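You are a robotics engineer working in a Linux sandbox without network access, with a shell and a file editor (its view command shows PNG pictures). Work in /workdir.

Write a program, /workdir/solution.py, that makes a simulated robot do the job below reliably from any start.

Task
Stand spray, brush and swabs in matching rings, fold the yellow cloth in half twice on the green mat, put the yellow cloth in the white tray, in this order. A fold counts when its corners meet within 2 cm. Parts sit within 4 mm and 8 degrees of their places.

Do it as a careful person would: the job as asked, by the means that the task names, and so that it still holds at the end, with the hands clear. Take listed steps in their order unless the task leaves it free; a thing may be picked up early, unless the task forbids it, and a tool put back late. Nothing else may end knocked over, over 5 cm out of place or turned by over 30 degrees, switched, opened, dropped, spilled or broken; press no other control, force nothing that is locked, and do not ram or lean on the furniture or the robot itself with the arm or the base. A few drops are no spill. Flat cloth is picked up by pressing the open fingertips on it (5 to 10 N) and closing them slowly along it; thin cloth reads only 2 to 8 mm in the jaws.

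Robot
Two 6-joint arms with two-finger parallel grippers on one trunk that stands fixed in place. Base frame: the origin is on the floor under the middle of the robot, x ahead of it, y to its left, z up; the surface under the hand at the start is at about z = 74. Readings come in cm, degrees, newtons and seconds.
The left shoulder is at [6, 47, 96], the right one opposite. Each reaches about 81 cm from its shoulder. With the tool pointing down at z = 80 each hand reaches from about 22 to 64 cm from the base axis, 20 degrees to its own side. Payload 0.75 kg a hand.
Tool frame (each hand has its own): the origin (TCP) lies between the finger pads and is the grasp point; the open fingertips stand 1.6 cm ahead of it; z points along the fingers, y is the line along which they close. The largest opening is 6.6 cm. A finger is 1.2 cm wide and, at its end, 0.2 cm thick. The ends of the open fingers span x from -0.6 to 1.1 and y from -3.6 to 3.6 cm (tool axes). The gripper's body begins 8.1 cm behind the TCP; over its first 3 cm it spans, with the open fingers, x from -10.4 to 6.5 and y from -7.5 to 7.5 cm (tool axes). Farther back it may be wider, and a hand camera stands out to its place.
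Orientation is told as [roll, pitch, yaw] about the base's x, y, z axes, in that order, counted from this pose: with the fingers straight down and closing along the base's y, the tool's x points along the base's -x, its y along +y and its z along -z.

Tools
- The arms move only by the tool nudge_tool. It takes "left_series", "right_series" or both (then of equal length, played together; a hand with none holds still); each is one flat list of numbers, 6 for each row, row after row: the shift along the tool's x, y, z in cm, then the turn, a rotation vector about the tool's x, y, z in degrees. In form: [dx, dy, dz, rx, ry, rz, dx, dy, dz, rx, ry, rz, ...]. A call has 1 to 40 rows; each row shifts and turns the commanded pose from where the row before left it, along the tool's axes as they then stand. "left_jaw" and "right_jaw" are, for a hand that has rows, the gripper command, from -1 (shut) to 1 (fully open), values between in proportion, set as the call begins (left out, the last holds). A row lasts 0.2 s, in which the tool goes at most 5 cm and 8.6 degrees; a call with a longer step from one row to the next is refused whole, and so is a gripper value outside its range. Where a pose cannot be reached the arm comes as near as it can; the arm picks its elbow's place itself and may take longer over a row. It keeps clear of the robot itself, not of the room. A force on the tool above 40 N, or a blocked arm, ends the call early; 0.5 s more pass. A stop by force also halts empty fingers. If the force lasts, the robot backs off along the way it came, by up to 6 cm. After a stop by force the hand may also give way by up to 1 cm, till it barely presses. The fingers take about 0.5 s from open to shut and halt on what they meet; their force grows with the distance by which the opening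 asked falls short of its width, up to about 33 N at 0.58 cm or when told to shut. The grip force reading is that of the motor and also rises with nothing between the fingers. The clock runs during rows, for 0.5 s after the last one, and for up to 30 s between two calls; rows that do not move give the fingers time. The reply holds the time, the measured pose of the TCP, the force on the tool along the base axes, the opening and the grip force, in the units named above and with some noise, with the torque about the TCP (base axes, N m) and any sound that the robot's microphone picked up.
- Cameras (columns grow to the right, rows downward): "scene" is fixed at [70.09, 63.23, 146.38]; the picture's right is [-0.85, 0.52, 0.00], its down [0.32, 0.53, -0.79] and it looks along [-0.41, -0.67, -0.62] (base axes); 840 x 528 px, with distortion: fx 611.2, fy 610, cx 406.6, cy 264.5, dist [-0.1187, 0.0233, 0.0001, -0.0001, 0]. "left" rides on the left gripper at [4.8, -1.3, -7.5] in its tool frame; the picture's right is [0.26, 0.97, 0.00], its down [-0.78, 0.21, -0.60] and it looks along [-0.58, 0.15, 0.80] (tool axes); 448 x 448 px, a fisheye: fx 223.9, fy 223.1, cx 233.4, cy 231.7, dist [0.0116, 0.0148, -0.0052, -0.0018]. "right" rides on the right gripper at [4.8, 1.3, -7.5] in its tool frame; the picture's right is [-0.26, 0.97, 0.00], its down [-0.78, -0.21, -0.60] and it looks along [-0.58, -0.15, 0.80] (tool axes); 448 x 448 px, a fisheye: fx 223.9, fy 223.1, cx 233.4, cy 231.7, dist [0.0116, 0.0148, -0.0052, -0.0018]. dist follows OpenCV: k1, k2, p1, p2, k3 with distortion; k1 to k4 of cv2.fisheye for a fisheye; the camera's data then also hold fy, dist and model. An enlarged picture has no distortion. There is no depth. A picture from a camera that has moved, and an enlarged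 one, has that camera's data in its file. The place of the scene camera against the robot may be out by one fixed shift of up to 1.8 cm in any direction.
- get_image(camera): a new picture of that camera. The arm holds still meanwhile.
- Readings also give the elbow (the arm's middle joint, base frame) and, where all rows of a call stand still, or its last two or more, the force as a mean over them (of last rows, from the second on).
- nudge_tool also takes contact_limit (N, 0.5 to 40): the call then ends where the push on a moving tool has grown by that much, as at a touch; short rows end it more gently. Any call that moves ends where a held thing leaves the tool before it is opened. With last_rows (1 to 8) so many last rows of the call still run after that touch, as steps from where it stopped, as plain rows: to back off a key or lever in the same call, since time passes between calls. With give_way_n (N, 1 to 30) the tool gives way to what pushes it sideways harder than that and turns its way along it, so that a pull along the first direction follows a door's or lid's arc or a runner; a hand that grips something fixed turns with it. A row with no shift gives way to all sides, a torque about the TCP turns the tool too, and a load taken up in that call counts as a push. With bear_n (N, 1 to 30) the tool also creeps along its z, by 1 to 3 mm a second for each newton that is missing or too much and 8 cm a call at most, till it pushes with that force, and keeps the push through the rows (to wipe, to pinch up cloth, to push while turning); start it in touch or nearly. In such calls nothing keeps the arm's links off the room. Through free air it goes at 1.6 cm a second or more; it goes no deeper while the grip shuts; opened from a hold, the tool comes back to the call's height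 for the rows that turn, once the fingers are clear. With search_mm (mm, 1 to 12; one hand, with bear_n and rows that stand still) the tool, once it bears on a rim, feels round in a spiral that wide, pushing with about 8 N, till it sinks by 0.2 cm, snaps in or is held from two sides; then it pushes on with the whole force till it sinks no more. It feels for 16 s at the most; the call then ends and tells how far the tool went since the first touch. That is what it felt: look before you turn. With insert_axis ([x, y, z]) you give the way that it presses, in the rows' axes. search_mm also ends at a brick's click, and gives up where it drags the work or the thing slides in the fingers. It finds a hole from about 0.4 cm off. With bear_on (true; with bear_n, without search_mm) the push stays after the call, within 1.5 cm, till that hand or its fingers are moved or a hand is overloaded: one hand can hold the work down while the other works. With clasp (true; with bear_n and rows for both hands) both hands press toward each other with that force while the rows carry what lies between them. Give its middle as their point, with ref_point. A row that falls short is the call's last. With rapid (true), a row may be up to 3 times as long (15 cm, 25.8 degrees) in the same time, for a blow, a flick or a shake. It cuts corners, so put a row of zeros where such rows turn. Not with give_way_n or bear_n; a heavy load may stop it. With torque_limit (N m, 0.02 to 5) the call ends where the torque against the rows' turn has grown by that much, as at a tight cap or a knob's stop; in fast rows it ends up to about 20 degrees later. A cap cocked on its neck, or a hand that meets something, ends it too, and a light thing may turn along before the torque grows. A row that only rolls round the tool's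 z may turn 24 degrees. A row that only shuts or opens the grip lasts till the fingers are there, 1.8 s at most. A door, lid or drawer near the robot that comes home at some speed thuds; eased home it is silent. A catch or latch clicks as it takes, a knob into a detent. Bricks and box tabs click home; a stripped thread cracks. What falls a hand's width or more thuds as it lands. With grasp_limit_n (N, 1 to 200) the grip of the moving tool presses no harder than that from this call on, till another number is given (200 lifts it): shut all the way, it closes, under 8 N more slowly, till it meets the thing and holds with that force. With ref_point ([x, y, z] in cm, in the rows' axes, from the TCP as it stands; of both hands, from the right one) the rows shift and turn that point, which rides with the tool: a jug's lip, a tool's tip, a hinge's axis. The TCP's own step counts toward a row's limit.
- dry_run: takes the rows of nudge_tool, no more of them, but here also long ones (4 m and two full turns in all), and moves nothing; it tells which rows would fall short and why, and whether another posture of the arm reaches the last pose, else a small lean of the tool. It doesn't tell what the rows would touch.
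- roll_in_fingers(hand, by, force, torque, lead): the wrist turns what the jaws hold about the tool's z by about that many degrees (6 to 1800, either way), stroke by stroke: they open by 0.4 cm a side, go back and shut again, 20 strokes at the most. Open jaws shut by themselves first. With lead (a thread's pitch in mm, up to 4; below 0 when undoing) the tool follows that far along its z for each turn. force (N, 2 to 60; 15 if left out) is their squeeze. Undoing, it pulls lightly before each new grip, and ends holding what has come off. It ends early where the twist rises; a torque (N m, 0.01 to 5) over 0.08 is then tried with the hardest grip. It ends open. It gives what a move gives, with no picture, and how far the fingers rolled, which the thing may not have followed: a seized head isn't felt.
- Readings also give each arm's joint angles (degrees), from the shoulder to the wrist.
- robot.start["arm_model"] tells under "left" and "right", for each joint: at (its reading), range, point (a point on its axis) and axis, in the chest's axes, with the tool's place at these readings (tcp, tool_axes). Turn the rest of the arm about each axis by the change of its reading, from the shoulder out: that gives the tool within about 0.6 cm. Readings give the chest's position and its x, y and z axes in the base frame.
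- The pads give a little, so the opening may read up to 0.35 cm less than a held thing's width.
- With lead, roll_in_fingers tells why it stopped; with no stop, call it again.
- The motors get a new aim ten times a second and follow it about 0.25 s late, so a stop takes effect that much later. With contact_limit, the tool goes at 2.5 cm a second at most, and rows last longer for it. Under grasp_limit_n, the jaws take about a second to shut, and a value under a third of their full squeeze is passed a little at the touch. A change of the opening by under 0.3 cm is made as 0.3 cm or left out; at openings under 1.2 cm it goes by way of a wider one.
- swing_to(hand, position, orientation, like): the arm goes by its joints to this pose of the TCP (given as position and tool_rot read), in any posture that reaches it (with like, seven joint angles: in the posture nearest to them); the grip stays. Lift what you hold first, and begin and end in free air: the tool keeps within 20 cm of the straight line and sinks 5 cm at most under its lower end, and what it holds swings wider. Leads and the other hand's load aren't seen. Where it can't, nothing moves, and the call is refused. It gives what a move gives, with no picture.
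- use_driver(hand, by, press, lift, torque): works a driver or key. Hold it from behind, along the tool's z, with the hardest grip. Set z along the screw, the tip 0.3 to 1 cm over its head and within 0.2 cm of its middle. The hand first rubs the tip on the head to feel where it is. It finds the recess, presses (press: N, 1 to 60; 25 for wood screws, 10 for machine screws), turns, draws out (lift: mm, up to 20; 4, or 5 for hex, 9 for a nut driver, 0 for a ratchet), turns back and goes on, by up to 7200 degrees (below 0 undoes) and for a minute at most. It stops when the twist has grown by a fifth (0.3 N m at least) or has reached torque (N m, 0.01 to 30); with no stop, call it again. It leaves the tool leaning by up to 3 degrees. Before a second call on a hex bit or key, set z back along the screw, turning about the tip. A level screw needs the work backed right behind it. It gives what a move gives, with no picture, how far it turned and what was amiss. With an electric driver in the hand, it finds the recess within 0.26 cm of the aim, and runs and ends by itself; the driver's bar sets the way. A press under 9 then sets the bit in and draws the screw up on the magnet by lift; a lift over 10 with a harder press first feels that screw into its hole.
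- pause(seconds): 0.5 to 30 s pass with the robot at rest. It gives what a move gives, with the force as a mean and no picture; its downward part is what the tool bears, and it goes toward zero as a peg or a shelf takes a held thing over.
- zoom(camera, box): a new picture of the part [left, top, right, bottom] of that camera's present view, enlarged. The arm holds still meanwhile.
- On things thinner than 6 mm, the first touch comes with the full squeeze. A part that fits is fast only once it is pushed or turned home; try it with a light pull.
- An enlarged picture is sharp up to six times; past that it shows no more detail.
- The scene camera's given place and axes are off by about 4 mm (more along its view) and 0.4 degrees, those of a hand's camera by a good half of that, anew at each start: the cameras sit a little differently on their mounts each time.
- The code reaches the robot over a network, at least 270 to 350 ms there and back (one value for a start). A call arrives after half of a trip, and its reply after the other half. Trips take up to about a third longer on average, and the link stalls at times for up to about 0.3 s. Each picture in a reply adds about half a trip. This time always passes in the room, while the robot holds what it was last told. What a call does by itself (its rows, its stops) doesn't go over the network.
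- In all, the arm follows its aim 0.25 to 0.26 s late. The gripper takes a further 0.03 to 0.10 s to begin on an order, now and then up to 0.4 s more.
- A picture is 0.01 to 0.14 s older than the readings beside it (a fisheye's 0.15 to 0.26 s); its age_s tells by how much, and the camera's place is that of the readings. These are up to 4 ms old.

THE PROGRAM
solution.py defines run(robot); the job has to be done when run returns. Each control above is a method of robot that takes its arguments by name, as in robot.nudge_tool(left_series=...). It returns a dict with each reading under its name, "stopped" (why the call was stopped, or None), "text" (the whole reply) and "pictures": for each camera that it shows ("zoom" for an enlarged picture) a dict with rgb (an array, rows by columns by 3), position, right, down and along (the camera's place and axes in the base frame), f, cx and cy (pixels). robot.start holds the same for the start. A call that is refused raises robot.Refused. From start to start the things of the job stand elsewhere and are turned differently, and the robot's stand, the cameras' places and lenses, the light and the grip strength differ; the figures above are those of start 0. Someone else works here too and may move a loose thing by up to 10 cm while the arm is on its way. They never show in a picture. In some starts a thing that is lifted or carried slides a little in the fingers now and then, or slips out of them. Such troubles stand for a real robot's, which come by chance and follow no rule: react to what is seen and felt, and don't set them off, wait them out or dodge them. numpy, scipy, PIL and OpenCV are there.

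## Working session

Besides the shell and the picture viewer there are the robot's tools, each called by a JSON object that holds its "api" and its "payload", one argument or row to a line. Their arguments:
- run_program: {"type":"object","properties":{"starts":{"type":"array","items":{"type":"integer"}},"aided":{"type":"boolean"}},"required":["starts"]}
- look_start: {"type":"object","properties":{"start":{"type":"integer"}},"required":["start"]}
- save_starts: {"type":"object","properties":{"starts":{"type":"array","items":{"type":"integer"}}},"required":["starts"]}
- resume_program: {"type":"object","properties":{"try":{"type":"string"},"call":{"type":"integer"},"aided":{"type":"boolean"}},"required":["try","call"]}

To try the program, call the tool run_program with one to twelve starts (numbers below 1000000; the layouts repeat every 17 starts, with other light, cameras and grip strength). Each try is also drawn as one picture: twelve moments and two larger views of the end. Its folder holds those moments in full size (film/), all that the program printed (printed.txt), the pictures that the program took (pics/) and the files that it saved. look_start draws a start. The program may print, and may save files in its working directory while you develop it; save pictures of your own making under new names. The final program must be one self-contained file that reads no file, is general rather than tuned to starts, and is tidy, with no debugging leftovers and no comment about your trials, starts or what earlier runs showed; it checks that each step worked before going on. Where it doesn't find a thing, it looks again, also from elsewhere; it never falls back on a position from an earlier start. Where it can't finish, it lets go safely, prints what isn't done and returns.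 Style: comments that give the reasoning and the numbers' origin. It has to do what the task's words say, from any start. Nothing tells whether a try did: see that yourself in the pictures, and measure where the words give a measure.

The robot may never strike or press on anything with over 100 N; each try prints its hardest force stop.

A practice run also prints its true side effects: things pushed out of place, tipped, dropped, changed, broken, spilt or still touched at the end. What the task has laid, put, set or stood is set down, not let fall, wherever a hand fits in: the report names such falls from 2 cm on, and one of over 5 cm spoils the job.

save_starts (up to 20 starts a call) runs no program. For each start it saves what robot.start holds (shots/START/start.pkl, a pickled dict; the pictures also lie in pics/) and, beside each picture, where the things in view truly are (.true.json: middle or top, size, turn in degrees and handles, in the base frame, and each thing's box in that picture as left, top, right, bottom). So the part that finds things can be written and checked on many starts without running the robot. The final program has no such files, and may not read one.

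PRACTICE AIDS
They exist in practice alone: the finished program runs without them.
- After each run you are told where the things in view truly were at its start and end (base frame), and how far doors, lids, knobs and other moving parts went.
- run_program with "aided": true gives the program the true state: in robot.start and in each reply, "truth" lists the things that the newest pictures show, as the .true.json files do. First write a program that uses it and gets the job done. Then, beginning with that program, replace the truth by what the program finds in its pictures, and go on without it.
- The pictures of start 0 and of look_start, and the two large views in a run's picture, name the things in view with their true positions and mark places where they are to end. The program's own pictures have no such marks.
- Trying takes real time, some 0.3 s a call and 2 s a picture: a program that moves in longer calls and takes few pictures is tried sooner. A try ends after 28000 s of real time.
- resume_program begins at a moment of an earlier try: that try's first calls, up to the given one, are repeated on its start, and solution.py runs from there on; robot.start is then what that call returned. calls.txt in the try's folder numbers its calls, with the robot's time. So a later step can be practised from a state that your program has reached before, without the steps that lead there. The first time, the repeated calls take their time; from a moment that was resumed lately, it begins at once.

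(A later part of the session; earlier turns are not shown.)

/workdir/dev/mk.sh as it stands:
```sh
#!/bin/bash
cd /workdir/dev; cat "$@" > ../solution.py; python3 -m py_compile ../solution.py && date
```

View /tmp/m.png

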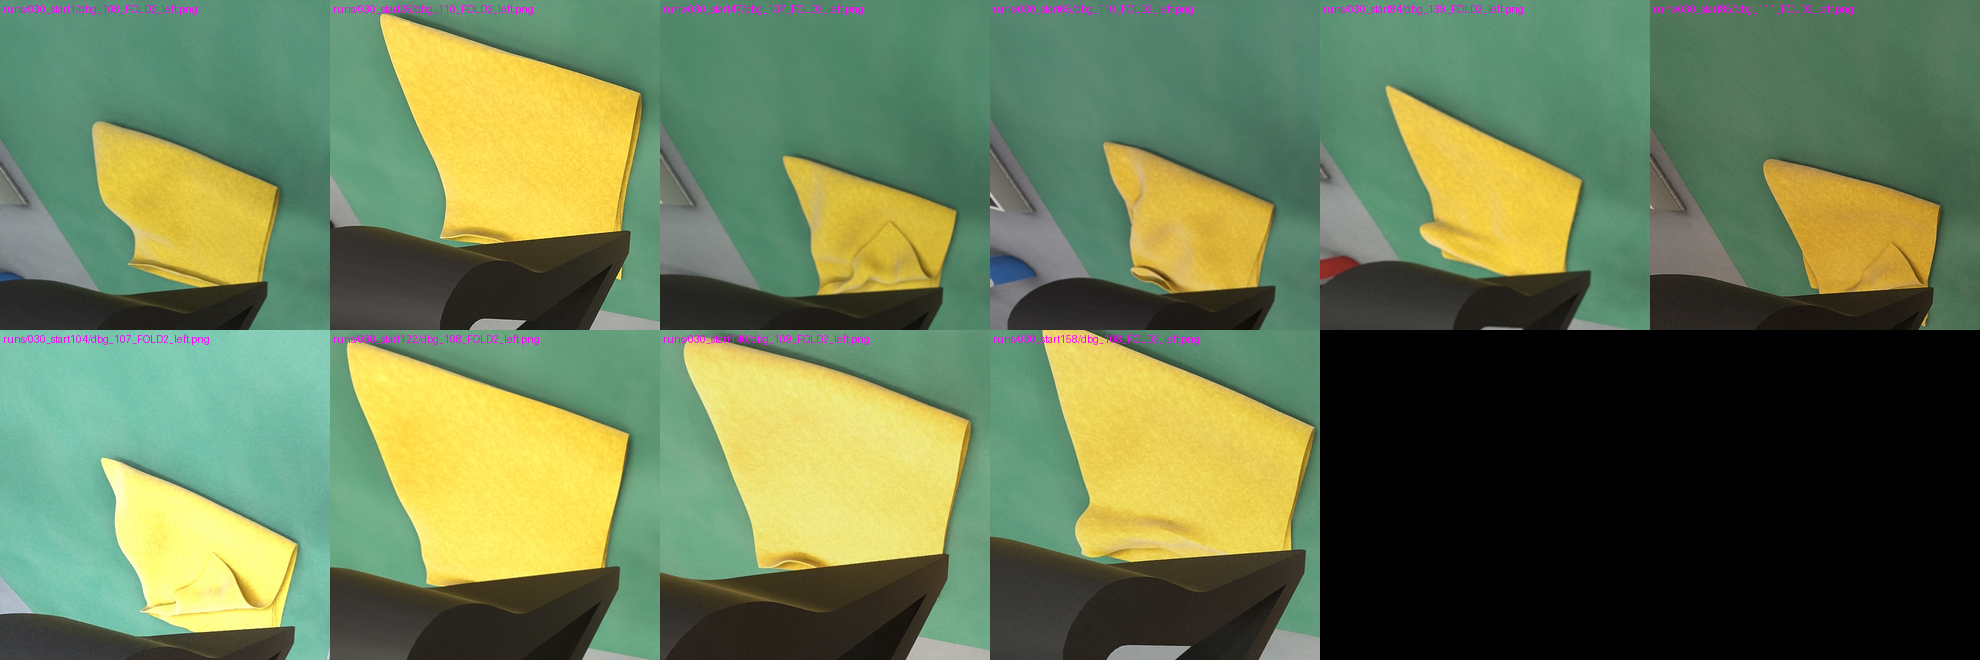

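```bash
cd /workdir; for s in 25 85 122 140; do echo == $s; grep -A200 FOLD2 runs/030_start$s/out.txt | grep -E 'rim|PINCHED|TRIAL|text' | cut -c1-170; done; grep -h "NIP" runs/030_*/out.txt runs/029_*/out.txt | grep -E "left 0|right 0" | cut -d' ' -f3- | sort | cut -c1-100
```

```text
== 25
#114 t=185   rim [ 0.28 -0.    0.  ]
#117 t=192    text: None ['right hand out of reach, approached as far as the arm can: row 2 (row 2: joint 2 at its end (1 is at the shoulder); short by 0.2 cm and 0.0 deg
#118 t=193    text: None ['right hand out of reach, approached as far as the arm can: row 1 (row 1: joint 2 at its end (1 is at the shoulder); short by 0.1 cm and 0.0 deg
#119 t=195    text: None ['right hand out of reach, approached as far as the arm can: row 1 (row 1: joint 2 at its end (1 is at the shoulder); short by 0.3 cm and 0.0 deg
#120 t=196    text: None ['right hand out of reach, approached as far as the arm can: row 1 (row 1: joint 2 at its end (1 is at the shoulder); short by 0.4 cm and 0.0 deg
#121 t=198    text: None ['right hand out of reach, approached as far as the arm can: row 1 (row 1: joint 2 at its end (1 is at the shoulder); short by 0.8 cm and 0.0 deg
#126 t=202 PINCHED right 0 -22 0.84 0.78 aim -0.3 [0.2, 0.6, 0.7, 1.1, 1.4]
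#131 t=211 TRIAL C pinch [-3.1 -4.4 -4.6 -5.5] end [-1.  -1.1 -2.1] moved -3.1
#133 t=216   rim [ 0.95 -0.02  0.  ]
#137 t=224    text: None ['right hand out of reach, approached as far as the arm can: row 2 (row 2: joint 2 at its end (1 is at the shoulder); short by 0.4 cm and 0.0 deg
#138 t=225    text: None ['right hand out of reach, approached as far as the arm can: row 1 (row 1: joint 2 at its end (1 is at the shoulder); short by 0.1 cm and 0.0 deg
#139 t=226    text: None ['right hand out of reach, approached as far as the arm can: row 1 (row 1: joint 2 at its end (1 is at the shoulder); short by 0.3 cm and 0.0 deg
#144 t=230 PINCHED right 0 -4 0.69 0.34 aim -0.2 [0.3, 0.4, 0.3, 0.4]
#149 t=239 TRIAL F pinch [-2.1 -2.4 -2.4 -2.6] end [-0.3 -0.2 -0.5] moved -4.8
#150 t=242    text: None ['right hand out of reach, approached as far as the arm can: row 5 (row 5: the arm is stretched; short by 0.3 cm and 2.0 degrees)']
#151 t=242   rim [ 0.99 -0.02  0.  ]
#153 t=250    text: None ['right hand out of reach, approached as far as the arm can: row 5 (row 5: joint 2 at its end (1 is at the shoulder); short by 0.0 cm and 0.0 deg
#154 t=252    text: None ['right hand out of reach, approached as far as the arm can: row 2 (row 2: joint 2 at its end (1 is at the shoulder); short by 0.4 cm and 0.0 deg
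#155 t=253    text: None ['right hand out of reach, approached as far as the arm can: row 1 (row 1: joint 2 at its end (1 is at the shoulder); short by 0.1 cm and 0.0 deg
#156 t=255    text: None ['right hand out of reach, approached as far as the arm can: row 1 (row 1: joint 2 at its end (1 is at the shoulder); short by 0.5 cm and 0.0 deg
#161 t=258 PINCHED right 0 -2 0.29 0.29 aim -0.1 [0.4, 0.7, 1.0]
#166 t=267 TRIAL I pinch [-2.2 -2.3 -2.5 -3.2] end [-0.  -0.2 -0.7] moved -4.6
== 85
#115 t=188   rim [-0.11  0.    0.  ]
#118 t=195    text: None ['right hand out of reach, approached as far as the arm can: row 2 (row 2: joint 2 at its end (1 is at the shoulder); short by 0.2 cm and 0.0 deg
#119 t=196    text: None ['right hand out of reach, approached as far as the arm can: row 1 (row 1: joint 2 at its end (1 is at the shoulder); short by 0.1 cm and 0.0 deg
#120 t=198    text: None ['right hand out of reach, approached as far as the arm can: row 1 (row 1: joint 2 at its end (1 is at the shoulder); short by 0.3 cm and 0.0 deg
#121 t=199    text: None ['right hand out of reach, approached as far as the arm can: row 1 (row 1: joint 2 at its end (1 is at the shoulder); short by 0.4 cm and 0.0 deg
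#122 t=200    text: None ['right hand out of reach, approached as far as the arm can: row 1 (row 1: joint 2 at its end (1 is at the shoulder); short by 0.5 cm and 0.0 deg
#123 t=202    text: None ['right hand out of reach, approached as far as the arm can: row 1 (row 1: joint 2 at its end (1 is at the shoulder); short by 0.6 cm and 0.0 deg
#124 t=204    text: None ['right hand out of reach, approached as far as the arm can: row 1 (row 1: joint 2 at its end (1 is at the shoulder); short by 1.0 cm and 0.0 deg
#130 t=208 PINCHED right 0 -28 0.44 0.38 aim -0.4 [0.3, 0.6, 0.7, 0.9, 1.3, 1.7, 1.8]
#135 t=218 TRIAL G pinch [-6.1 -6.4 -7.5 -8.4] end [-0.2 -1.3  1.6] moved -6.1
#137 t=223   rim [0. 0. 0.]
#144 t=235    text: None ['right hand out of reach, approached as far as the arm can: row 2 (row 2: joint 2 at its end (1 is at the shoulder); short by 0.2 cm and 0.0 deg
#148 t=237 PINCHED right 0 0 0.24 0.23 aim -0.2 [-0.3, 0.0, 0.3, -1.1, -0.7]
#153 t=246 TRIAL J pinch [ 0.  -0.1  0.   0.2] end [0.  0.1 7.6] moved -5.5
#155 t=250   rim [0. 0. 0.]
#162 t=262    text: None ['right hand out of reach, approached as far as the arm can: row 2 (row 2: joint 6 at its end (1 is at the shoulder); short by 0.1 cm and 0.0 deg
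#166 t=265 PINCHED right 0 0 0.14 0.14 aim -0.0 [0.1, -0.3, -0.1, 0.4, -0.6]
#167 t=268    text: None ['right hand out of reach, approached as far as the arm can: row 8 (row 8: joint 6 at its end (1 is at the shoulder); short by 1.1 cm and 1.0 deg
#171 t=272 TRIAL D pinch [0.  0.  0.  0.1] end [-0.  0. -0.] moved -3.1
== 122
#112 t=181   rim [ 0.14 -0.    0.  ]
#114 t=186    text: None ['right hand out of reach, approached as far as the arm can: row 3 (row 3: joint 2 at its end (1 is at the shoulder); short by 0.0 cm and 0.0 deg
#115 t=187    text: None ['right hand out of reach, approached as far as the arm can: row 1 (row 1: joint 2 at its end (1 is at the shoulder); short by 0.1 cm and 0.0 deg
#116 t=189    text: None ['right hand out of reach, approached as far as the arm can: row 1 (row 1: joint 2 at its end (1 is at the shoulder); short by 0.1 cm and 0.0 deg
#117 t=190    text: None ['right hand out of reach, approached as far as the arm can: row 1 (row 1: joint 2 at its end (1 is at the shoulder); short by 0.6 cm and 0.0 deg
#122 t=193 PINCHED right 0 -20 0.37 0.3 aim -0.5 [0.4, 0.6, 1.1]
#127 t=202 TRIAL I pinch [-2.5 -2.7 -2.9 -3.8] end [-0.1 -0.2 -1.2] moved -4.2
#129 t=206   rim [ 0.15 -0.    0.  ]
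#132 t=213    text: None ['right hand out of reach, approached as far as the arm can: row 2 (row 2: joint 2 at its end (1 is at the shoulder); short by 0.2 cm and 0.0 deg
#133 t=214    text: None ['right hand out of reach, approached as far as the arm can: row 1 (row 1: joint 2 at its end (1 is at the shoulder); short by 0.2 cm and 0.0 deg
#134 t=215    text: None ['right hand out of reach, approached as far as the arm can: row 1 (row 1: joint 2 at its end (1 is at the shoulder); short by 0.3 cm and 0.0 deg
#135 t=216    text: None ['right hand out of reach, approached as far as the arm can: row 1 (row 1: joint 2 at its end (1 is at the shoulder); short by 0.5 cm and 0.0 deg
#136 t=218    text: None ['right hand out of reach, approached as far as the arm can: row 1 (row 1: joint 2 at its end (1 is at the shoulder); short by 0.7 cm and 0.0 deg
#142 t=222 PINCHED right 0 -18 0.89 0.81 aim -0.1 [0.5, 0.7, 1.1, 1.1, 1.2]
#147 t=232 TRIAL C pinch [-4.9 -5.5 -5.6 -6.2] end [-0.6 -0.6 -1.2] moved -4.9
#149 t=237   rim [0. 0. 0.]
#155 t=248    text: None ['right hand out of reach, approached as far as the arm can: row 2 (row 2: joint 2 at its end (1 is at the shoulder); short by 0.1 cm and 0.0 deg
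#159 t=250 PINCHED right 0 -2 0.33 0.33 aim -0.5 [0.0, 0.3, -0.4, -0.6]
#164 t=259 TRIAL F pinch [0.  0.1 0.1 0.1] end [-0.3 -0.3 -0.3] moved -4.8
== 140
#113 t=182   rim [ 0.61 -0.03  0.  ]
#115 t=187    text: None ['right hand out of reach, approached as far as the arm can: row 3 (row 3: joint 2 at its end (1 is at the shoulder); short by 0.0 cm and 0.0 deg
#116 t=189    text: None ['right hand out of reach, approached as far as the arm can: row 1 (row 1: joint 2 at its end (1 is at the shoulder); short by 0.1 cm and 0.0 deg
#117 t=190    text: None ['right hand out of reach, approached as far as the arm can: row 1 (row 1: joint 2 at its end (1 is at the shoulder); short by 0.2 cm and 0.0 deg
#118 t=192    text: None ['right hand out of reach, approached as far as the arm can: row 1 (row 1: joint 2 at its end (1 is at the shoulder); short by 0.3 cm and 0.0 deg
#119 t=194    text: None ['right hand out of reach, approached as far as the arm can: row 1 (row 1: joint 2 at its end (1 is at the shoulder); short by 0.5 cm and 0.0 deg
#120 t=195    text: None ['right hand out of reach, approached as far as the arm can: row 1 (row 1: joint 2 at its end (1 is at the shoulder); short by 0.7 cm and 0.0 deg
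#125 t=199 PINCHED right 0 -10 0.47 0.29 aim -0.5 [0.4, 0.6, 0.9, 0.7, 1.3]
#130 t=209 TRIAL J pinch [-5.  -5.2 -6.3 -6.2] end [ 1.  -0.1 -0. ] moved -4.9
#132 t=214   rim [0. 0. 0.]
#143 t=230 PINCHED right 0 -14 0.6 0.31 aim -0.0 [-0.0, -0.1, -0.1, 0.3, -0.6]
#148 t=238 TRIAL D pinch [ 0.   0.   0.  -0.2] end [-0.8 -0.9 -1.1] moved -4.7
#150 t=243   rim [ 0.91 -0.05  0.  ]
#163 t=262 PINCHED right 0 -16 0.36 0.31 aim -0.1 [-0.1, 0.1, -0.1, -0.1, -0.1, -0.1, -0.1]
#168 t=270 TRIAL G pinch [0.1 0.3 0.3 0.6] end [-0.9 -1.1 -0.8] moved -4.2
NIP left 0 [0.0] 0.0 0.0 aim err -0.22 ASYM -0.20 span 31.2
NIP left 0 [0.22] 0.22 0.22 aim err -0.20 ASYM 0.05 span 28.5
NIP left 0 [0.23] 0.23 0.23 aim err -0.20 ASYM 0.01 span 28.4
NIP left 0 [0.26] 0.2 0.2 aim err -0.17 ASYM 0.85 span 28.6
NIP left 0 [0.26] 0.21 0.21 aim err -0.02 ASYM -0.55 span 28.2
NIP left 0 [0.26] 0.21 0.21 aim err -0.06 ASYM -0.32 span 28.6
NIP left 0 [0.26] 0.22 0.22 aim err -0.02 ASYM -0.35 span 27.5
NIP left 0 [0.26] 0.22 0.22 aim err -0.07 ASYM -0.18 span 28.5
NIP left 0 [0.26] 0.22 0.22 aim err -0.16 ASYM -0.34 span 28.4
NIP left 0 [0.26] 0.22 0.22 aim err -0.31 ASYM -0.00 span 28.1
NIP left 0 [0.26] 0.26 0.26 aim err -0.11 ASYM 0.07 span 28.7
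NIP left 0 [0.27] 0.21 0.21 aim err -0.21 ASYM 0.29 span 28.5
NIP left 0 [0.27] 0.24 0.24 aim err -0.10 ASYM 0.17 span 28.5
NIP left 0 [0.27] 0.24 0.24 aim err -0.17 ASYM -0.03 span 28.6
NIP left 0 [0.27] 0.27 0.25 aim err -0.23 ASYM -0.17 span 28.4
NIP left 0 [0.28] 0.28 0.26 aim err -0.03 ASYM -0.03 span 28.5
NIP left 0 [0.29] 0.29 0.29 aim err -0.18 ASYM 0.31 span 28.7
NIP left 0 [0.31] 0.31 0.27 aim err 0.07 ASYM 0.13 span 28.4
NIP left 0 [0.38] 0.23 0.23 aim err -0.07 ASYM -0.21 span 28.4
NIP left 0 [0.58] 0.24 0.24 aim err -0.28 ASYM 0.28 span 24.8
NIP left 0 [0.61] 0.22 0.22 aim err -0.07 ASYM -0.05 span 28.4
NIP left 0 [1.08] 0.24 0.24 aim err -0.24 ASYM 0.42 span 28.4
NIP left 0 [1.0] 0.7 0.1 aim err -0.19 ASYM 1.52 span 28.1
NIP left 0 [1.39] 0.26 0.26 aim err -0.12 ASYM -0.19 span 28.6
NIP right 0 [0.22] 0.22 0.22 aim err 0.27 ASYM -0.00 span 29.0
NIP right 0 [0.23] 0.23 0.23 aim err 0.06 ASYM -0.08 span 29.0
NIP right 0 [0.23] 0.23 0.23 aim err 0.27 ASYM -0.08 span 29.1
NIP right 0 [0.24] 0.24 0.22 aim err 0.03 ASYM 0.32 span 29.0
NIP right 0 [0.24] 0.24 0.24 aim err 0.10 ASYM -0.20 span 29.2
NIP right 0 [0.24] 0.24 0.24 aim err 0.42 ASYM 0.13 span 28.6
NIP right 0 [0.25] 0.22 0.22 aim err 0.11 ASYM 0.01 span 28.9
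NIP right 0 [0.25] 0.25 0.25 aim err 0.15 ASYM -0.02 span 29.0
NIP right 0 [0.26] 0.22 0.22 aim err 0.10 ASYM -0.31 span 29.1
NIP right 0 [0.26] 0.23 0.23 aim err 0.11 ASYM -0.04 span 29.1
NIP right 0 [0.26] 0.24 0.24 aim err -0.06 ASYM 0.24 span 28.8
NIP right 0 [0.26] 0.24 0.24 aim err 0.34 ASYM 0.17 span 29.1
NIP right 0 [0.26] 0.26 0.26 aim err 0.04 ASYM 0.11 span 28.9
NIP right 0 [0.26] 0.26 0.26 aim err 0.14 ASYM 0.37 span 28.8
NIP right 0 [0.26] 0.26 0.26 aim err 0.43 ASYM -1.04 span 29.1
NIP right 0 [0.27] 0.23 0.23 aim err -0.08 ASYM 0.11 span 28.9
NIP right 0 [0.27] 0.27 0.24 aim err 0.60 ASYM -1.42 span 25.6
NIP right 0 [0.27] 0.27 0.25 aim err 0.00 ASYM -0.06 span 29.1
NIP right 0 [0.28] 0.23 0.23 aim err 0.28 ASYM -0.06 span 29.3
NIP right 0 [0.28] 0.23 0.23 aim err 0.30 ASYM -0.09 span 29.1
NIP right 0 [0.29] 0.29 0.29 aim err 0.06 ASYM -0.02 span 29.1
NIP right 0 [0.33] 0.22 0.22 aim err 0.08 ASYM -0.15 span 29.3
NIP right 0 [1.02] 0.66 0.26 aim err 0.11 ASYM 1.34 span 28.4
NIP right 0 [1.1] 0.26 0.26 aim err 0.16 ASYM -0.30 span 28.8
```

```bash
cd /workdir; ls; ls src src/old dev; wc -l src/*.py; cat src/mk.sh; cat src/a_base.py
```

```text
__pycache__
dev
pics
runs
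shots
solution.py
src
start0
summ.py
dev:
cam.py
e1.py
e2.py
e3.py
e4.py
e5.py
e6.py
e7.py
f.sh
fit.py
lib0.py
lib1.py
mk.sh
mont.py
ortho.py
rs.py
t1.py
t10.py
t11.py
t2.py
t3.py
t4.py
t5.py
t6.py
t7.py
t8.py
t9.py
v.sh

src:
a_base.py
b_rig.py
c_mat.py
d_solids.py
dbg.py
e_bench.py
f_items.py
g_cloth.py
mk.sh
old
x_hang.py
x_turn.py
z_items.py

src/old:
e_items.py
e_try.py
x_fold_018.py
x_hang_020.py
x_hang_021.py
x_hang_022.py
x_hang_023.py
x_hang_024.py
x_hang_025.py
x_hang_026.py
x_hang_028.py
x_lag.py
x_turn_029.py
  168 src/a_base.py
  205 src/b_rig.py
  110 src/c_mat.py
  268 src/d_solids.py
   60 src/dbg.py
  119 src/e_bench.py
  233 src/f_items.py
  180 src/g_cloth.py
  209 src/x_hang.py
  213 src/x_turn.py
   12 src/z_items.py
 1777 total
#!/bin/bash
cd /workdir/src; cat a_base.py dbg.py "$@" > ../solution.py; python3 -m py_compile ../solution.py && date
import copy

import cv2
import numpy as np
from scipy.spatial import cKDTree
from scipy.spatial.transform import Rotation

# Lengths are in cm and angles in degrees throughout. A pose is a pair (point, 3 x 3 axes).
UP = np.array([0.0, 0.0, 1.0])
FINGERS_DOWN = np.diag([-1.0, 1.0, -1.0])   # the tool's axes at roll = pitch = yaw = 0
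TABLE = 74.0                                # the world's heights are counted from the table top
MAT_TOP, MAT_SIZE = TABLE + 0.2, 41.6       # measured on the mat


class Trouble(Exception):
    """A step could not be finished; the message says which."""


# ---------------------------------------------------------------- geometry

def unit(v):
    return v / (np.linalg.norm(v, axis=-1, keepdims=True) + 1e-12)


def length(v):
    return np.linalg.norm(v, axis=-1)


def turn(vector):
    return Rotation.from_rotvec(vector, degrees=True).as_matrix()


def turn_vector(matrix):
    return Rotation.from_matrix(matrix).as_rotvec(degrees=True)


def turn_between(a, b):
    """The shortest turn that takes direction a to direction b."""
    return turn(unit(np.cross(a, b)) * np.degrees(np.arccos(np.clip(unit(a) @ unit(b), -1, 1))))


def across(axis, toward):
    """The direction square to an axis that lies nearest to another direction."""
    return unit(toward - (toward @ axis) * axis)


def heading(angle):
    return np.array([np.cos(np.radians(angle)), np.sin(np.radians(angle)), 0.0])


def bearing(v):
    return np.degrees(np.arctan2(v[1], v[0]))


def wrap(angle):
    return (angle + 180) % 360 - 180


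def at_height(point, z):
    return np.array([point[0], point[1], z], float)


def tool_axes(yaw, lean=0.0, toward=None):
    """Fingers down, turned by yaw, their tips then leant toward a bearing (the yaw if none is given)."""
    toward = yaw if toward is None else toward
    return turn(heading(toward - 90) * lean) @ turn(UP * yaw) @ FINGERS_DOWN


def blend(a, b, share):
    """The pose that lies a share of the way from pose a to pose b."""
    return a[0] + share * (b[0] - a[0]), turn(share * turn_vector(b[1] @ a[1].T)) @ a[1]


# ---------------------------------------------------------------- cameras

class View:
    """A picture with its camera model. `blocked` marks pixels that show the camera's own hand."""

    def __init__(self, picture):
        self.rgb = picture["rgb"]
        self.eye = np.array(picture["position"], float)
        axes = np.array([picture["right"], picture["down"], picture["along"]], float).T
        self.axes = Rotation.from_matrix(axes).as_matrix()
        self.f = np.array([picture["f"], picture.get("fy", picture["f"])], float)
        self.centre = np.array([picture["cx"], picture["cy"]], float)
        self.fisheye = picture.get("model") == "fisheye"
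        self.dist = np.array(picture.get("dist", [0.0] * 5), float)
        self.size = np.array(self.rgb.shape[1::-1])
        self.blocked = np.zeros(self.rgb.shape[:2], np.uint8)
        self.smooth = cv2.GaussianBlur(self.rgb.astype(np.float32), (0, 0), 0.7)

    def moved(self, shift, rotation, about):
        view = copy.copy(self)
        view.eye = about + rotation @ (self.eye - about) + shift
        view.axes = rotation @ self.axes
        return view

    def _stretch(self, r):
        """The lens model's radial factor (OpenCV's; the tangential terms are under 0.1 px)."""
        k, r2 = self.dist, r * r
        if self.fisheye:
            return 1 + r2 * (k[0] + r2 * (k[1] + r2 * (k[2] + r2 * k[3])))
        return 1 + r2 * (k[0] + r2 * k[1])

    def project(self, points):
        local = (np.asarray(points) - self.eye) @ self.axes
        side = length(local[..., :2]) + 1e-9
        angle = np.arctan2(side, local[..., 2])
        # Angles far outside the field of view are capped, where the lens polynomial would fold back.
        r = np.minimum(angle, 1.6) if self.fisheye else np.tan(np.minimum(angle, 1.0))
        return local[..., :2] * (r * self._stretch(r) / side)[..., None] * self.f + self.centre

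    def rays(self, pixels):
        xy = (np.asarray(pixels, float) - self.centre) / self.f
        r = seen = length(xy) + 1e-9
        for _ in range(8):
            r = seen / self._stretch(r)
        angle = r if self.fisheye else np.arctan(r)
        local = np.concatenate([xy * (np.sin(angle) / seen)[..., None], np.cos(angle)[..., None]], -1)
        return local @ self.axes.T

    def on_level(self, pixels, z):
        rays = self.rays(pixels)
        return self.eye + rays * ((z - self.eye[2]) / np.minimum(rays[..., 2], -1e-3))[..., None]

    def sample(self, image, pixels):
        """Bilinear samples of an image, of this picture's size, at pixels of any shape."""
        flat = np.asarray(pixels, np.float32).reshape(-1, 2)
        # remap wants a map of under 32767 pixels a side, so the list is folded into rows.
        rows = np.resize(flat, (len(flat) // 256 + 1, 256, 2)) if len(flat) else np.zeros((1, 256, 2), np.float32)
        values = cv2.remap(np.asarray(image, np.float32), rows[..., 0], rows[..., 1], cv2.INTER_LINEAR)
        return values.reshape(rows.shape[0] * 256, -1)[:len(flat)].reshape(pixels.shape[:-1] + image.shape[2:])

    def shows(self, points):
        pixels = self.project(points)
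        inside = ((pixels > 3) & (pixels < self.size - 4)).all(-1)
        column, row = np.moveaxis(np.clip(pixels, 0, self.size - 1).astype(int), -1, 0)
        return inside & (self.blocked[row, column] == 0)

    def block(self, points, margin=0):
        """Mark the convex hull of some points as hidden, on a copy of the mask."""
        hull = cv2.convexHull(np.clip(self.project(points), -3000, 3000).astype(np.int32))
        self.blocked = cv2.fillConvexPoly(self.blocked.copy(), hull, 1)
        if margin:
            cv2.polylines(self.blocked, [hull], True, 1, 2 * int(margin))

    def colours(self, points):
        """The colours seen at some points, with the grain smoothed."""
        return self.sample(self.smooth, self.project(points))


def hsv(rgb):
    values = np.asarray(rgb, np.float32).reshape(-1, 1, 3) / 255
    return np.moveaxis((cv2.cvtColor(values, cv2.COLOR_RGB2HSV) if len(values) else values).reshape(rgb.shape), -1, 0)


def is_green(rgb):
    """The mat has hue 137 to 162 and saturation 0.3 to 0.45; the table's saturation is under 0.18."""
    hue, saturation, value = hsv(rgb)
    return (hue > 115) & (hue < 180) & (saturation > 0.22) & (value > 0.22)


def is_yellow(rgb):
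    """The cloth has hue 42 to 61 and saturation 0.45 to 0.76; wood lies under hue 38."""
    hue, saturation, value = hsv(rgb)
    return (hue > 38) & (hue < 75) & (saturation > 0.3) & (value > 0.4)
```

```bash
cd /workdir; cat src/dbg.py; cat src/b_rig.py
```

```text
import os as _os, re as _re, pickle as _pickle
from PIL import Image as _Image
np.set_printoptions(precision=2, suppress=True, linewidth=200)
_m = _re.findall(r'start(\d+)', _os.getcwd())
START = int(_m[0]) if _m else -1
VAR = START // 17
class _Log:
    def __init__(s): s.f = open('out.txt', 'w') if _m else None; s.calls = []; s.n = 0; s.pics = []; s.truth = {}; s.clock = 0; s.ims = []
    def wrap(s, robot):
        log = s
        class W:
            def __getattr__(w, k):
                a = getattr(robot, k)
                if k in ('start', 'Refused'): return a
                def f(**kw):
                    r = a(**kw); log.n += 1; log.clock = r.get('clock', log.clock); log.see(r); return r
                return f
        s.see(robot.start); return W()
    def see(s, r):
        for t in r.get('truth') or []: s.truth[t['name'] + ('_top' if 'top' in t else '')] = t
    def call(s, rig, aims, reply, options):
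        s.calls.append(dict(n=s.n, opt=dict(options), stopped=reply['stopped'], clock=reply['clock'], **{h.name: dict(aim=h.aim, read=h.read, joints=reply[h.name + '_joint angles'], slack=h.slack, moved=h in aims, gap=h.opening, F=reply[h.name + '_wrist_force']) for h in rig.hands}))
        extra = [l for l in reply['text'].split('\n') if l and not _re.match('(clock|left_|right_|chest|left joints|right joints|truth)', l)]
        if extra or reply['stopped']: P('   text:', reply['stopped'], extra)
    def picture(s, rig, hand, view):
        s.pics.append(dict(n=s.n, cam=hand.name if hand else 'scene', off=(hand.shift, hand.rotation, hand.read[0]) if hand else rig.scene_error, pose=hand.pose if hand else None, gap=hand.opening if hand else None))
    drawing = False
    def edges(s, view, points, seen, good, first):
        if first: s.e = []
        s.e.append((view, points, seen, good))
    def draw(s, H):
        s.cov = np.linalg.inv(H)
        if not s.drawing: return
        last = s.e[-len(s.e) // 7:]
        for view in {id(e[0]): e[0] for e in last}.values():
            U = np.concatenate([view.project(e[1]) for e in last if e[0] is view]); S = np.concatenate([e[2] for e in last if e[0] is view]); G = np.concatenate([e[3] for e in last if e[0] is view])
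            if not S.any(): continue
            a = np.maximum(U[S].min(0) - 15, 0).astype(int); b = np.minimum(U[S].max(0) + 15, view.size).astype(int); z = 300 / max(b - a)
            m = cv2.resize(view.rgb[a[1]:b[1], a[0]:b[0]], None, fx=z, fy=z, interpolation=cv2.INTER_CUBIC)
            for u, sn, g in zip(U, S, G): cv2.circle(m, tuple(((u - a + .5) * z).astype(int).tolist()), 1, (0, 255, 0) if g else (255, 0, 255) if sn else (255, 255, 0), -1)
            s.k = getattr(s, 'k', 0) + 1; cv2.putText(m, str(s.n), (2, 12), 0, .45, (255, 255, 0)); s.image(m, '%03d' % s.k)
    def keep(s, tag, *views, **extra):
        if _m: _pickle.dump(dict(views=[{k: v for k, v in w.__dict__.items() if k != 'smooth'} for w in views], truth=s.truth.get('yellow cloth'), **extra), open(f'keep_{s.n:03d}_{tag}.pkl', 'wb'))
    def save(s):
        _pickle.dump(dict(calls=s.calls, pics=s.pics), open('log.pkl', 'wb'))
    def image(s, m, tag=''):
        if _m: _Image.fromarray(m).save(f'dbg_{s.n:03d}_{tag}.png')
        else: s.ims.append(m)
LOG = _Log()
def P(*a): print(f'#{LOG.n} t={LOG.clock:.0f}', *a, file=LOG.f, flush=True)
def SHOW(tag, *hands):
    for h in hands:
        p, R = h.pose; P(tag, h.name[0], p, Rotation.from_matrix(R @ FINGERS_DOWN).as_euler('xyz', degrees=True).round(1), 'gap', h.opening, 'lag', h.aim[0] - h.read[0], 'F', LOG.calls[-1][h.name]['F'])
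def TRUE(name):
    t = LOG.truth.get(name); return None if t is None else (t.get('own_corners') or (t.get('centre'), t.get('tilt')))

def SHOWMISS(poses):
    P('  miss', *[x for h, p in poses.items() for x in (h.name[0], p[0] - h.pose[0], turn_vector(p[1] @ h.pose[1].T).round(1))])
NAMES = dict(spray='screen spray', brush='dust brush', swabs='swab tube')

# ---------------------------------------------------------------- the robot

FULL_OPENING = 6.6
TIP = 1.6            # the fingertips stand this far ahead of the TCP
# Friction lets each joint rest anywhere within so many degrees of its aim (measured with small steps).
DEAD_BAND = np.array([0.14, 1.05, 0.42, 0.12, 0.23, 0.12])
SAG = 0.033          # degrees that the shoulder hangs lower for each further cm of reach (measured)


def finger_corners(opening, side):
    """Corners of one finger in the tool frame: a wedge that widens from its tip to 5.2 by 2.7 cm."""
    levels = ((TIP, 0.6, 0.0, 0.3), (-3.5, 2.7, 0.0, 2.7), (-8.1, 2.3, 0.0, 2.7))
    return np.array([[x, side * (opening / 2 + y), z]
                     for z, half, *faces in levels for x in (-half, half) for y in faces])


class Hand:
    """One hand: its readings, its arm's geometry, and how far it truly lies from where it is read.

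    The true pose differs from the read one by a shift and a turn about the TCP that change only slowly
    with the posture, so they are kept from one look of the hand's camera to the next.
    """

    def __init__(self, name, start):
        self.name = name
        self.side = 1 if name == "left" else -1
        model = start["arm_model"][name]
        chain = np.array([model["point"][k] for k in (1, 3, 5)] + [model["tcp"]], float)
        self.shoulder = start["chest position"] + chain[0] @ start["chest axes"]
        self.upper_arm, self.forearm, self.wrist_to_tcp = length(np.diff(chain, axis=0))
        self.shift, self.rotation = np.zeros(3), np.eye(3)
        self.slack = np.zeros(6)   # where each joint's aim lies in its dead band
        self.note(start)
        self.anchor()

    def note(self, reply):
        angles = Rotation.from_euler("xyz", reply[self.name + "_tool_rot"], degrees=True)
        self.read = np.array(reply[self.name + "_position"], float), angles.as_matrix() @ FINGERS_DOWN
        self.opening = reply[self.name + "_finger_gap"]

    @property
    def pose(self):
        return self.read[0] + self.shift, self.rotation @ self.read[1]

    def as_read(self, pose):
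        return pose[0] - self.shift, self.rotation.T @ pose[1]

    def correct(self, shift, rotation):
        self.shift, self.rotation = self.shift + shift, rotation @ self.rotation

    def elbow_and_wrist(self, read):
        wrist = read[0] - self.wrist_to_tcp * read[1][:, 2]
        span = wrist - self.shoulder
        along = (length(span) + (self.upper_arm ** 2 - self.forearm ** 2) / length(span)) / 2
        rise = np.sqrt(max(self.upper_arm ** 2 - along ** 2, 4.0))
        return self.shoulder + along * unit(span) + rise * across(unit(span), UP), wrist

    def reaches(self, pose):
        """Within reach with 1.2 cm to spare, and with the wrist bent: a straight one spins the forearm."""
        read = self.as_read(pose)
        elbow, wrist = self.elbow_and_wrist(read)
        return (length(wrist - self.shoulder) < self.upper_arm + self.forearm - 1.2
                and unit(wrist - elbow) @ read[1][:, 2] < np.cos(np.radians(20)))

    def jacobian(self, read):
        """How the tool shifts and turns for one degree of each of the six joints."""
        elbow, wrist = self.elbow_and_wrist(read)
        hinge, forearm, tool = unit(np.cross(UP, wrist - self.shoulder)), unit(wrist - elbow), read[1][:, 2]
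        axes = np.array([UP, hinge, hinge, forearm, unit(np.cross(forearm, tool)), tool])
        pivots = np.array([self.shoulder, self.shoulder, elbow, wrist, wrist, wrist])
        return np.c_[np.radians(np.cross(axes, read[0] - pivots)), axes].T

    def joint_steps(self, start, end):
        """The joints' steps between two near poses (damped, for a stretched arm)."""
        jacobian = self.jacobian(end)
        step = np.r_[end[0] - start[0], turn_vector(end[1] @ start[1].T)]
        return np.linalg.solve(jacobian.T @ jacobian + 1e-4 * np.eye(6), jacobian.T @ step)

    def aim_for(self, read):
        """The command under which the arm, with its present slack, rests at a pose."""
        lag = self.slack.copy()
        lag[1] -= SAG * (length((read[0] - self.shoulder)[:2]) - 30)
        step = self.jacobian(read) @ lag
        return read[0] + step[:3], turn(step[3:]) @ read[1]

    def lead(self, start, end):
        """The command for a short step: each joint that has to move is aimed across its dead band first."""
        # The factor lets a step of a tenth of the band ask for all of it, yet ignores the readings' noise.
        self.slack = np.clip(self.slack + 20 * self.joint_steps(start, end), -DEAD_BAND, DEAD_BAND)
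        return self.aim_for(end)

    def anchor(self):
        """Count further steps from where the hand has got to."""
        self.goal, self.aim = self.read, self.aim_for(self.read)


def steps_between(starts, ends, step, angle):
    """Several hands' moves, cut into as many equal steps as the longest needs."""
    count = max(max(length(b[0] - a[0]) / step, length(turn_vector(b[1] @ a[1].T)) / angle, 1)
                for a, b in zip(starts, ends))
    count = int(np.ceil(count))
    return [[blend(a, b, (k + 1) / count) for a, b in zip(starts, ends)] for k in range(count)]


class Rig:
    """The robot's controls, in true poses."""

    def __init__(self, robot):
        self.robot = robot
        self.left, self.right = self.hands = Hand("left", robot.start), Hand("right", robot.start)
        self.scene_error = np.zeros(3), np.eye(3)

    def play(self, hands, stages, jaws=None, hold=0, **options):
        """Lead the commanded poses through stages (one pose a hand). Returns why it was stopped, or None."""
        rows = []
        for stage in stages:
            for aims in steps_between([hand.aim for hand in hands], stage, 4.9, 8.4):   # the limits of a row
                rows.append([np.r_[(aim[0] - hand.aim[0]) @ hand.aim[1], turn_vector(hand.aim[1].T @ aim[1])]
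                             for hand, aim in zip(hands, aims)])
                for hand, aim in zip(hands, aims):
                    hand.aim = aim
        rows = np.array(rows + [np.zeros((len(hands), 6))] * hold).round(4)
        for hand, opening in (jaws or {}).items():
            options[hand.name + "_jaw"] = float(np.clip(2 * opening / FULL_OPENING - 1, -1, 1))
        for first in range(0, len(rows), 40):
            series = {hand.name + "_series": rows[first:first + 40, k].ravel().tolist() for k, hand in enumerate(hands)}
            reply = self.robot.nudge_tool(**series, **options)
            for hand in self.hands:
                hand.note(reply)
            LOG.call(self, hands, reply, options)  # dbg
            if reply["stopped"]:
                for hand in hands:
                    # A stop makes the measured pose the commanded one.
                    hand.goal, hand.aim, hand.slack = hand.read, hand.read, np.zeros(6)
                break
        return reply["stopped"]

    def move(self, paths, step=3.0, pressing=False, **options):
        """Take hands through lists of true poses, `step` cm to a row of 0.2 s.

        With `pressing`, what a hand falls short is kept as a push, and the next move goes on from the goal.
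        """
        hands = list(paths)
        last, stages = [hand.goal for hand in hands], []
        for poses in zip(*paths.values()):
            for reads in steps_between(last, [hand.as_read(pose) for hand, pose in zip(hands, poses)], step, 6.5):
                stages.append([hand.lead(a, b) for hand, a, b in zip(hands, last, reads)])
                last = reads
        for hand, goal in zip(hands, last):
            hand.goal = goal
        stopped = self.play(hands, stages, **options)
        if not (pressing or stopped):
            for hand in hands:
                hand.anchor()
        return stopped

    def stay(self, hands, rows, **options):
        return self.play(hands, [[hand.aim for hand in hands]], hold=rows - 1, **options)

    def push(self, shifts, rows, **options):
        """Shift the commands of hands that touch something, so that they keep their push."""
        self.play(list(shifts), [[(hand.aim[0] + shift * (k + 1) / rows, hand.aim[1]) for hand, shift in shifts.items()]
                                 for k in range(rows)], **options)

    def ease(self, hands):
        """Take a push back without moving."""
        for hand in hands:
            hand.goal = hand.read
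        self.move({hand: [hand.pose] for hand in hands}, hold=1)

    def look(self, hand=None, box=None):
        """A picture from a hand's camera or the scene camera, whole or enlarged, in its true place."""
        camera = hand.name if hand else "scene"
        if box is None:
            view = View(self.robot.get_image(camera=camera)["pictures"][camera])
        else:
            view = View(self.robot.zoom(camera=camera, box=box)["pictures"]["zoom"])
        LOG.picture(self, hand, view)  # dbg
        if hand is None:
            return view.moved(*self.scene_error, view.eye)
        view = view.moved(hand.shift, hand.rotation, hand.read[0])
        point, axes = hand.pose
        for side in (1, -1):
            corners = finger_corners(hand.opening, side)
            # Points along all chords, since a fisheye bends the finger's edges.
            chords = corners[:, None, None] + np.linspace(0, 1, 5)[:, None] * (corners - corners[:, None])[:, :, None]
            chords = chords.reshape(-1, 3)
            view.block(point + chords[chords[:, 2] > -6] @ axes.T, margin=0.02 * view.f[0])
        if view.fisheye:
            pixels = np.dstack(np.meshgrid(*map(np.arange, view.size)))
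            # The lens shows 61 degrees to each side, and the gripper's body fills what looks backward.
            rays = view.rays(pixels)
            view.blocked |= (rays @ view.axes[:, 2] < np.cos(np.radians(61))) | (rays @ axes[:, 2] < 0.1)
        return view

    def enlarge(self, hand, whole, points, margin):
        """An enlarged picture of some points, with a margin in cm; `whole` is the camera's present view."""
        pixels = whole.project(points)
        middle = (pixels.min(0) + pixels.max(0)) / 2
        half = np.ptp(pixels, axis=0) / 2 + margin * whole.f / length(np.mean(points, 0) - whole.eye)
        half = whole.size * np.clip((half / whole.size).max(), 1 / 12, 1 / 3)   # sharp up to six times
        middle = np.clip(middle, half, whole.size - half)
        return self.look(hand, [int(x) for x in np.r_[middle - half, middle + half]])
```

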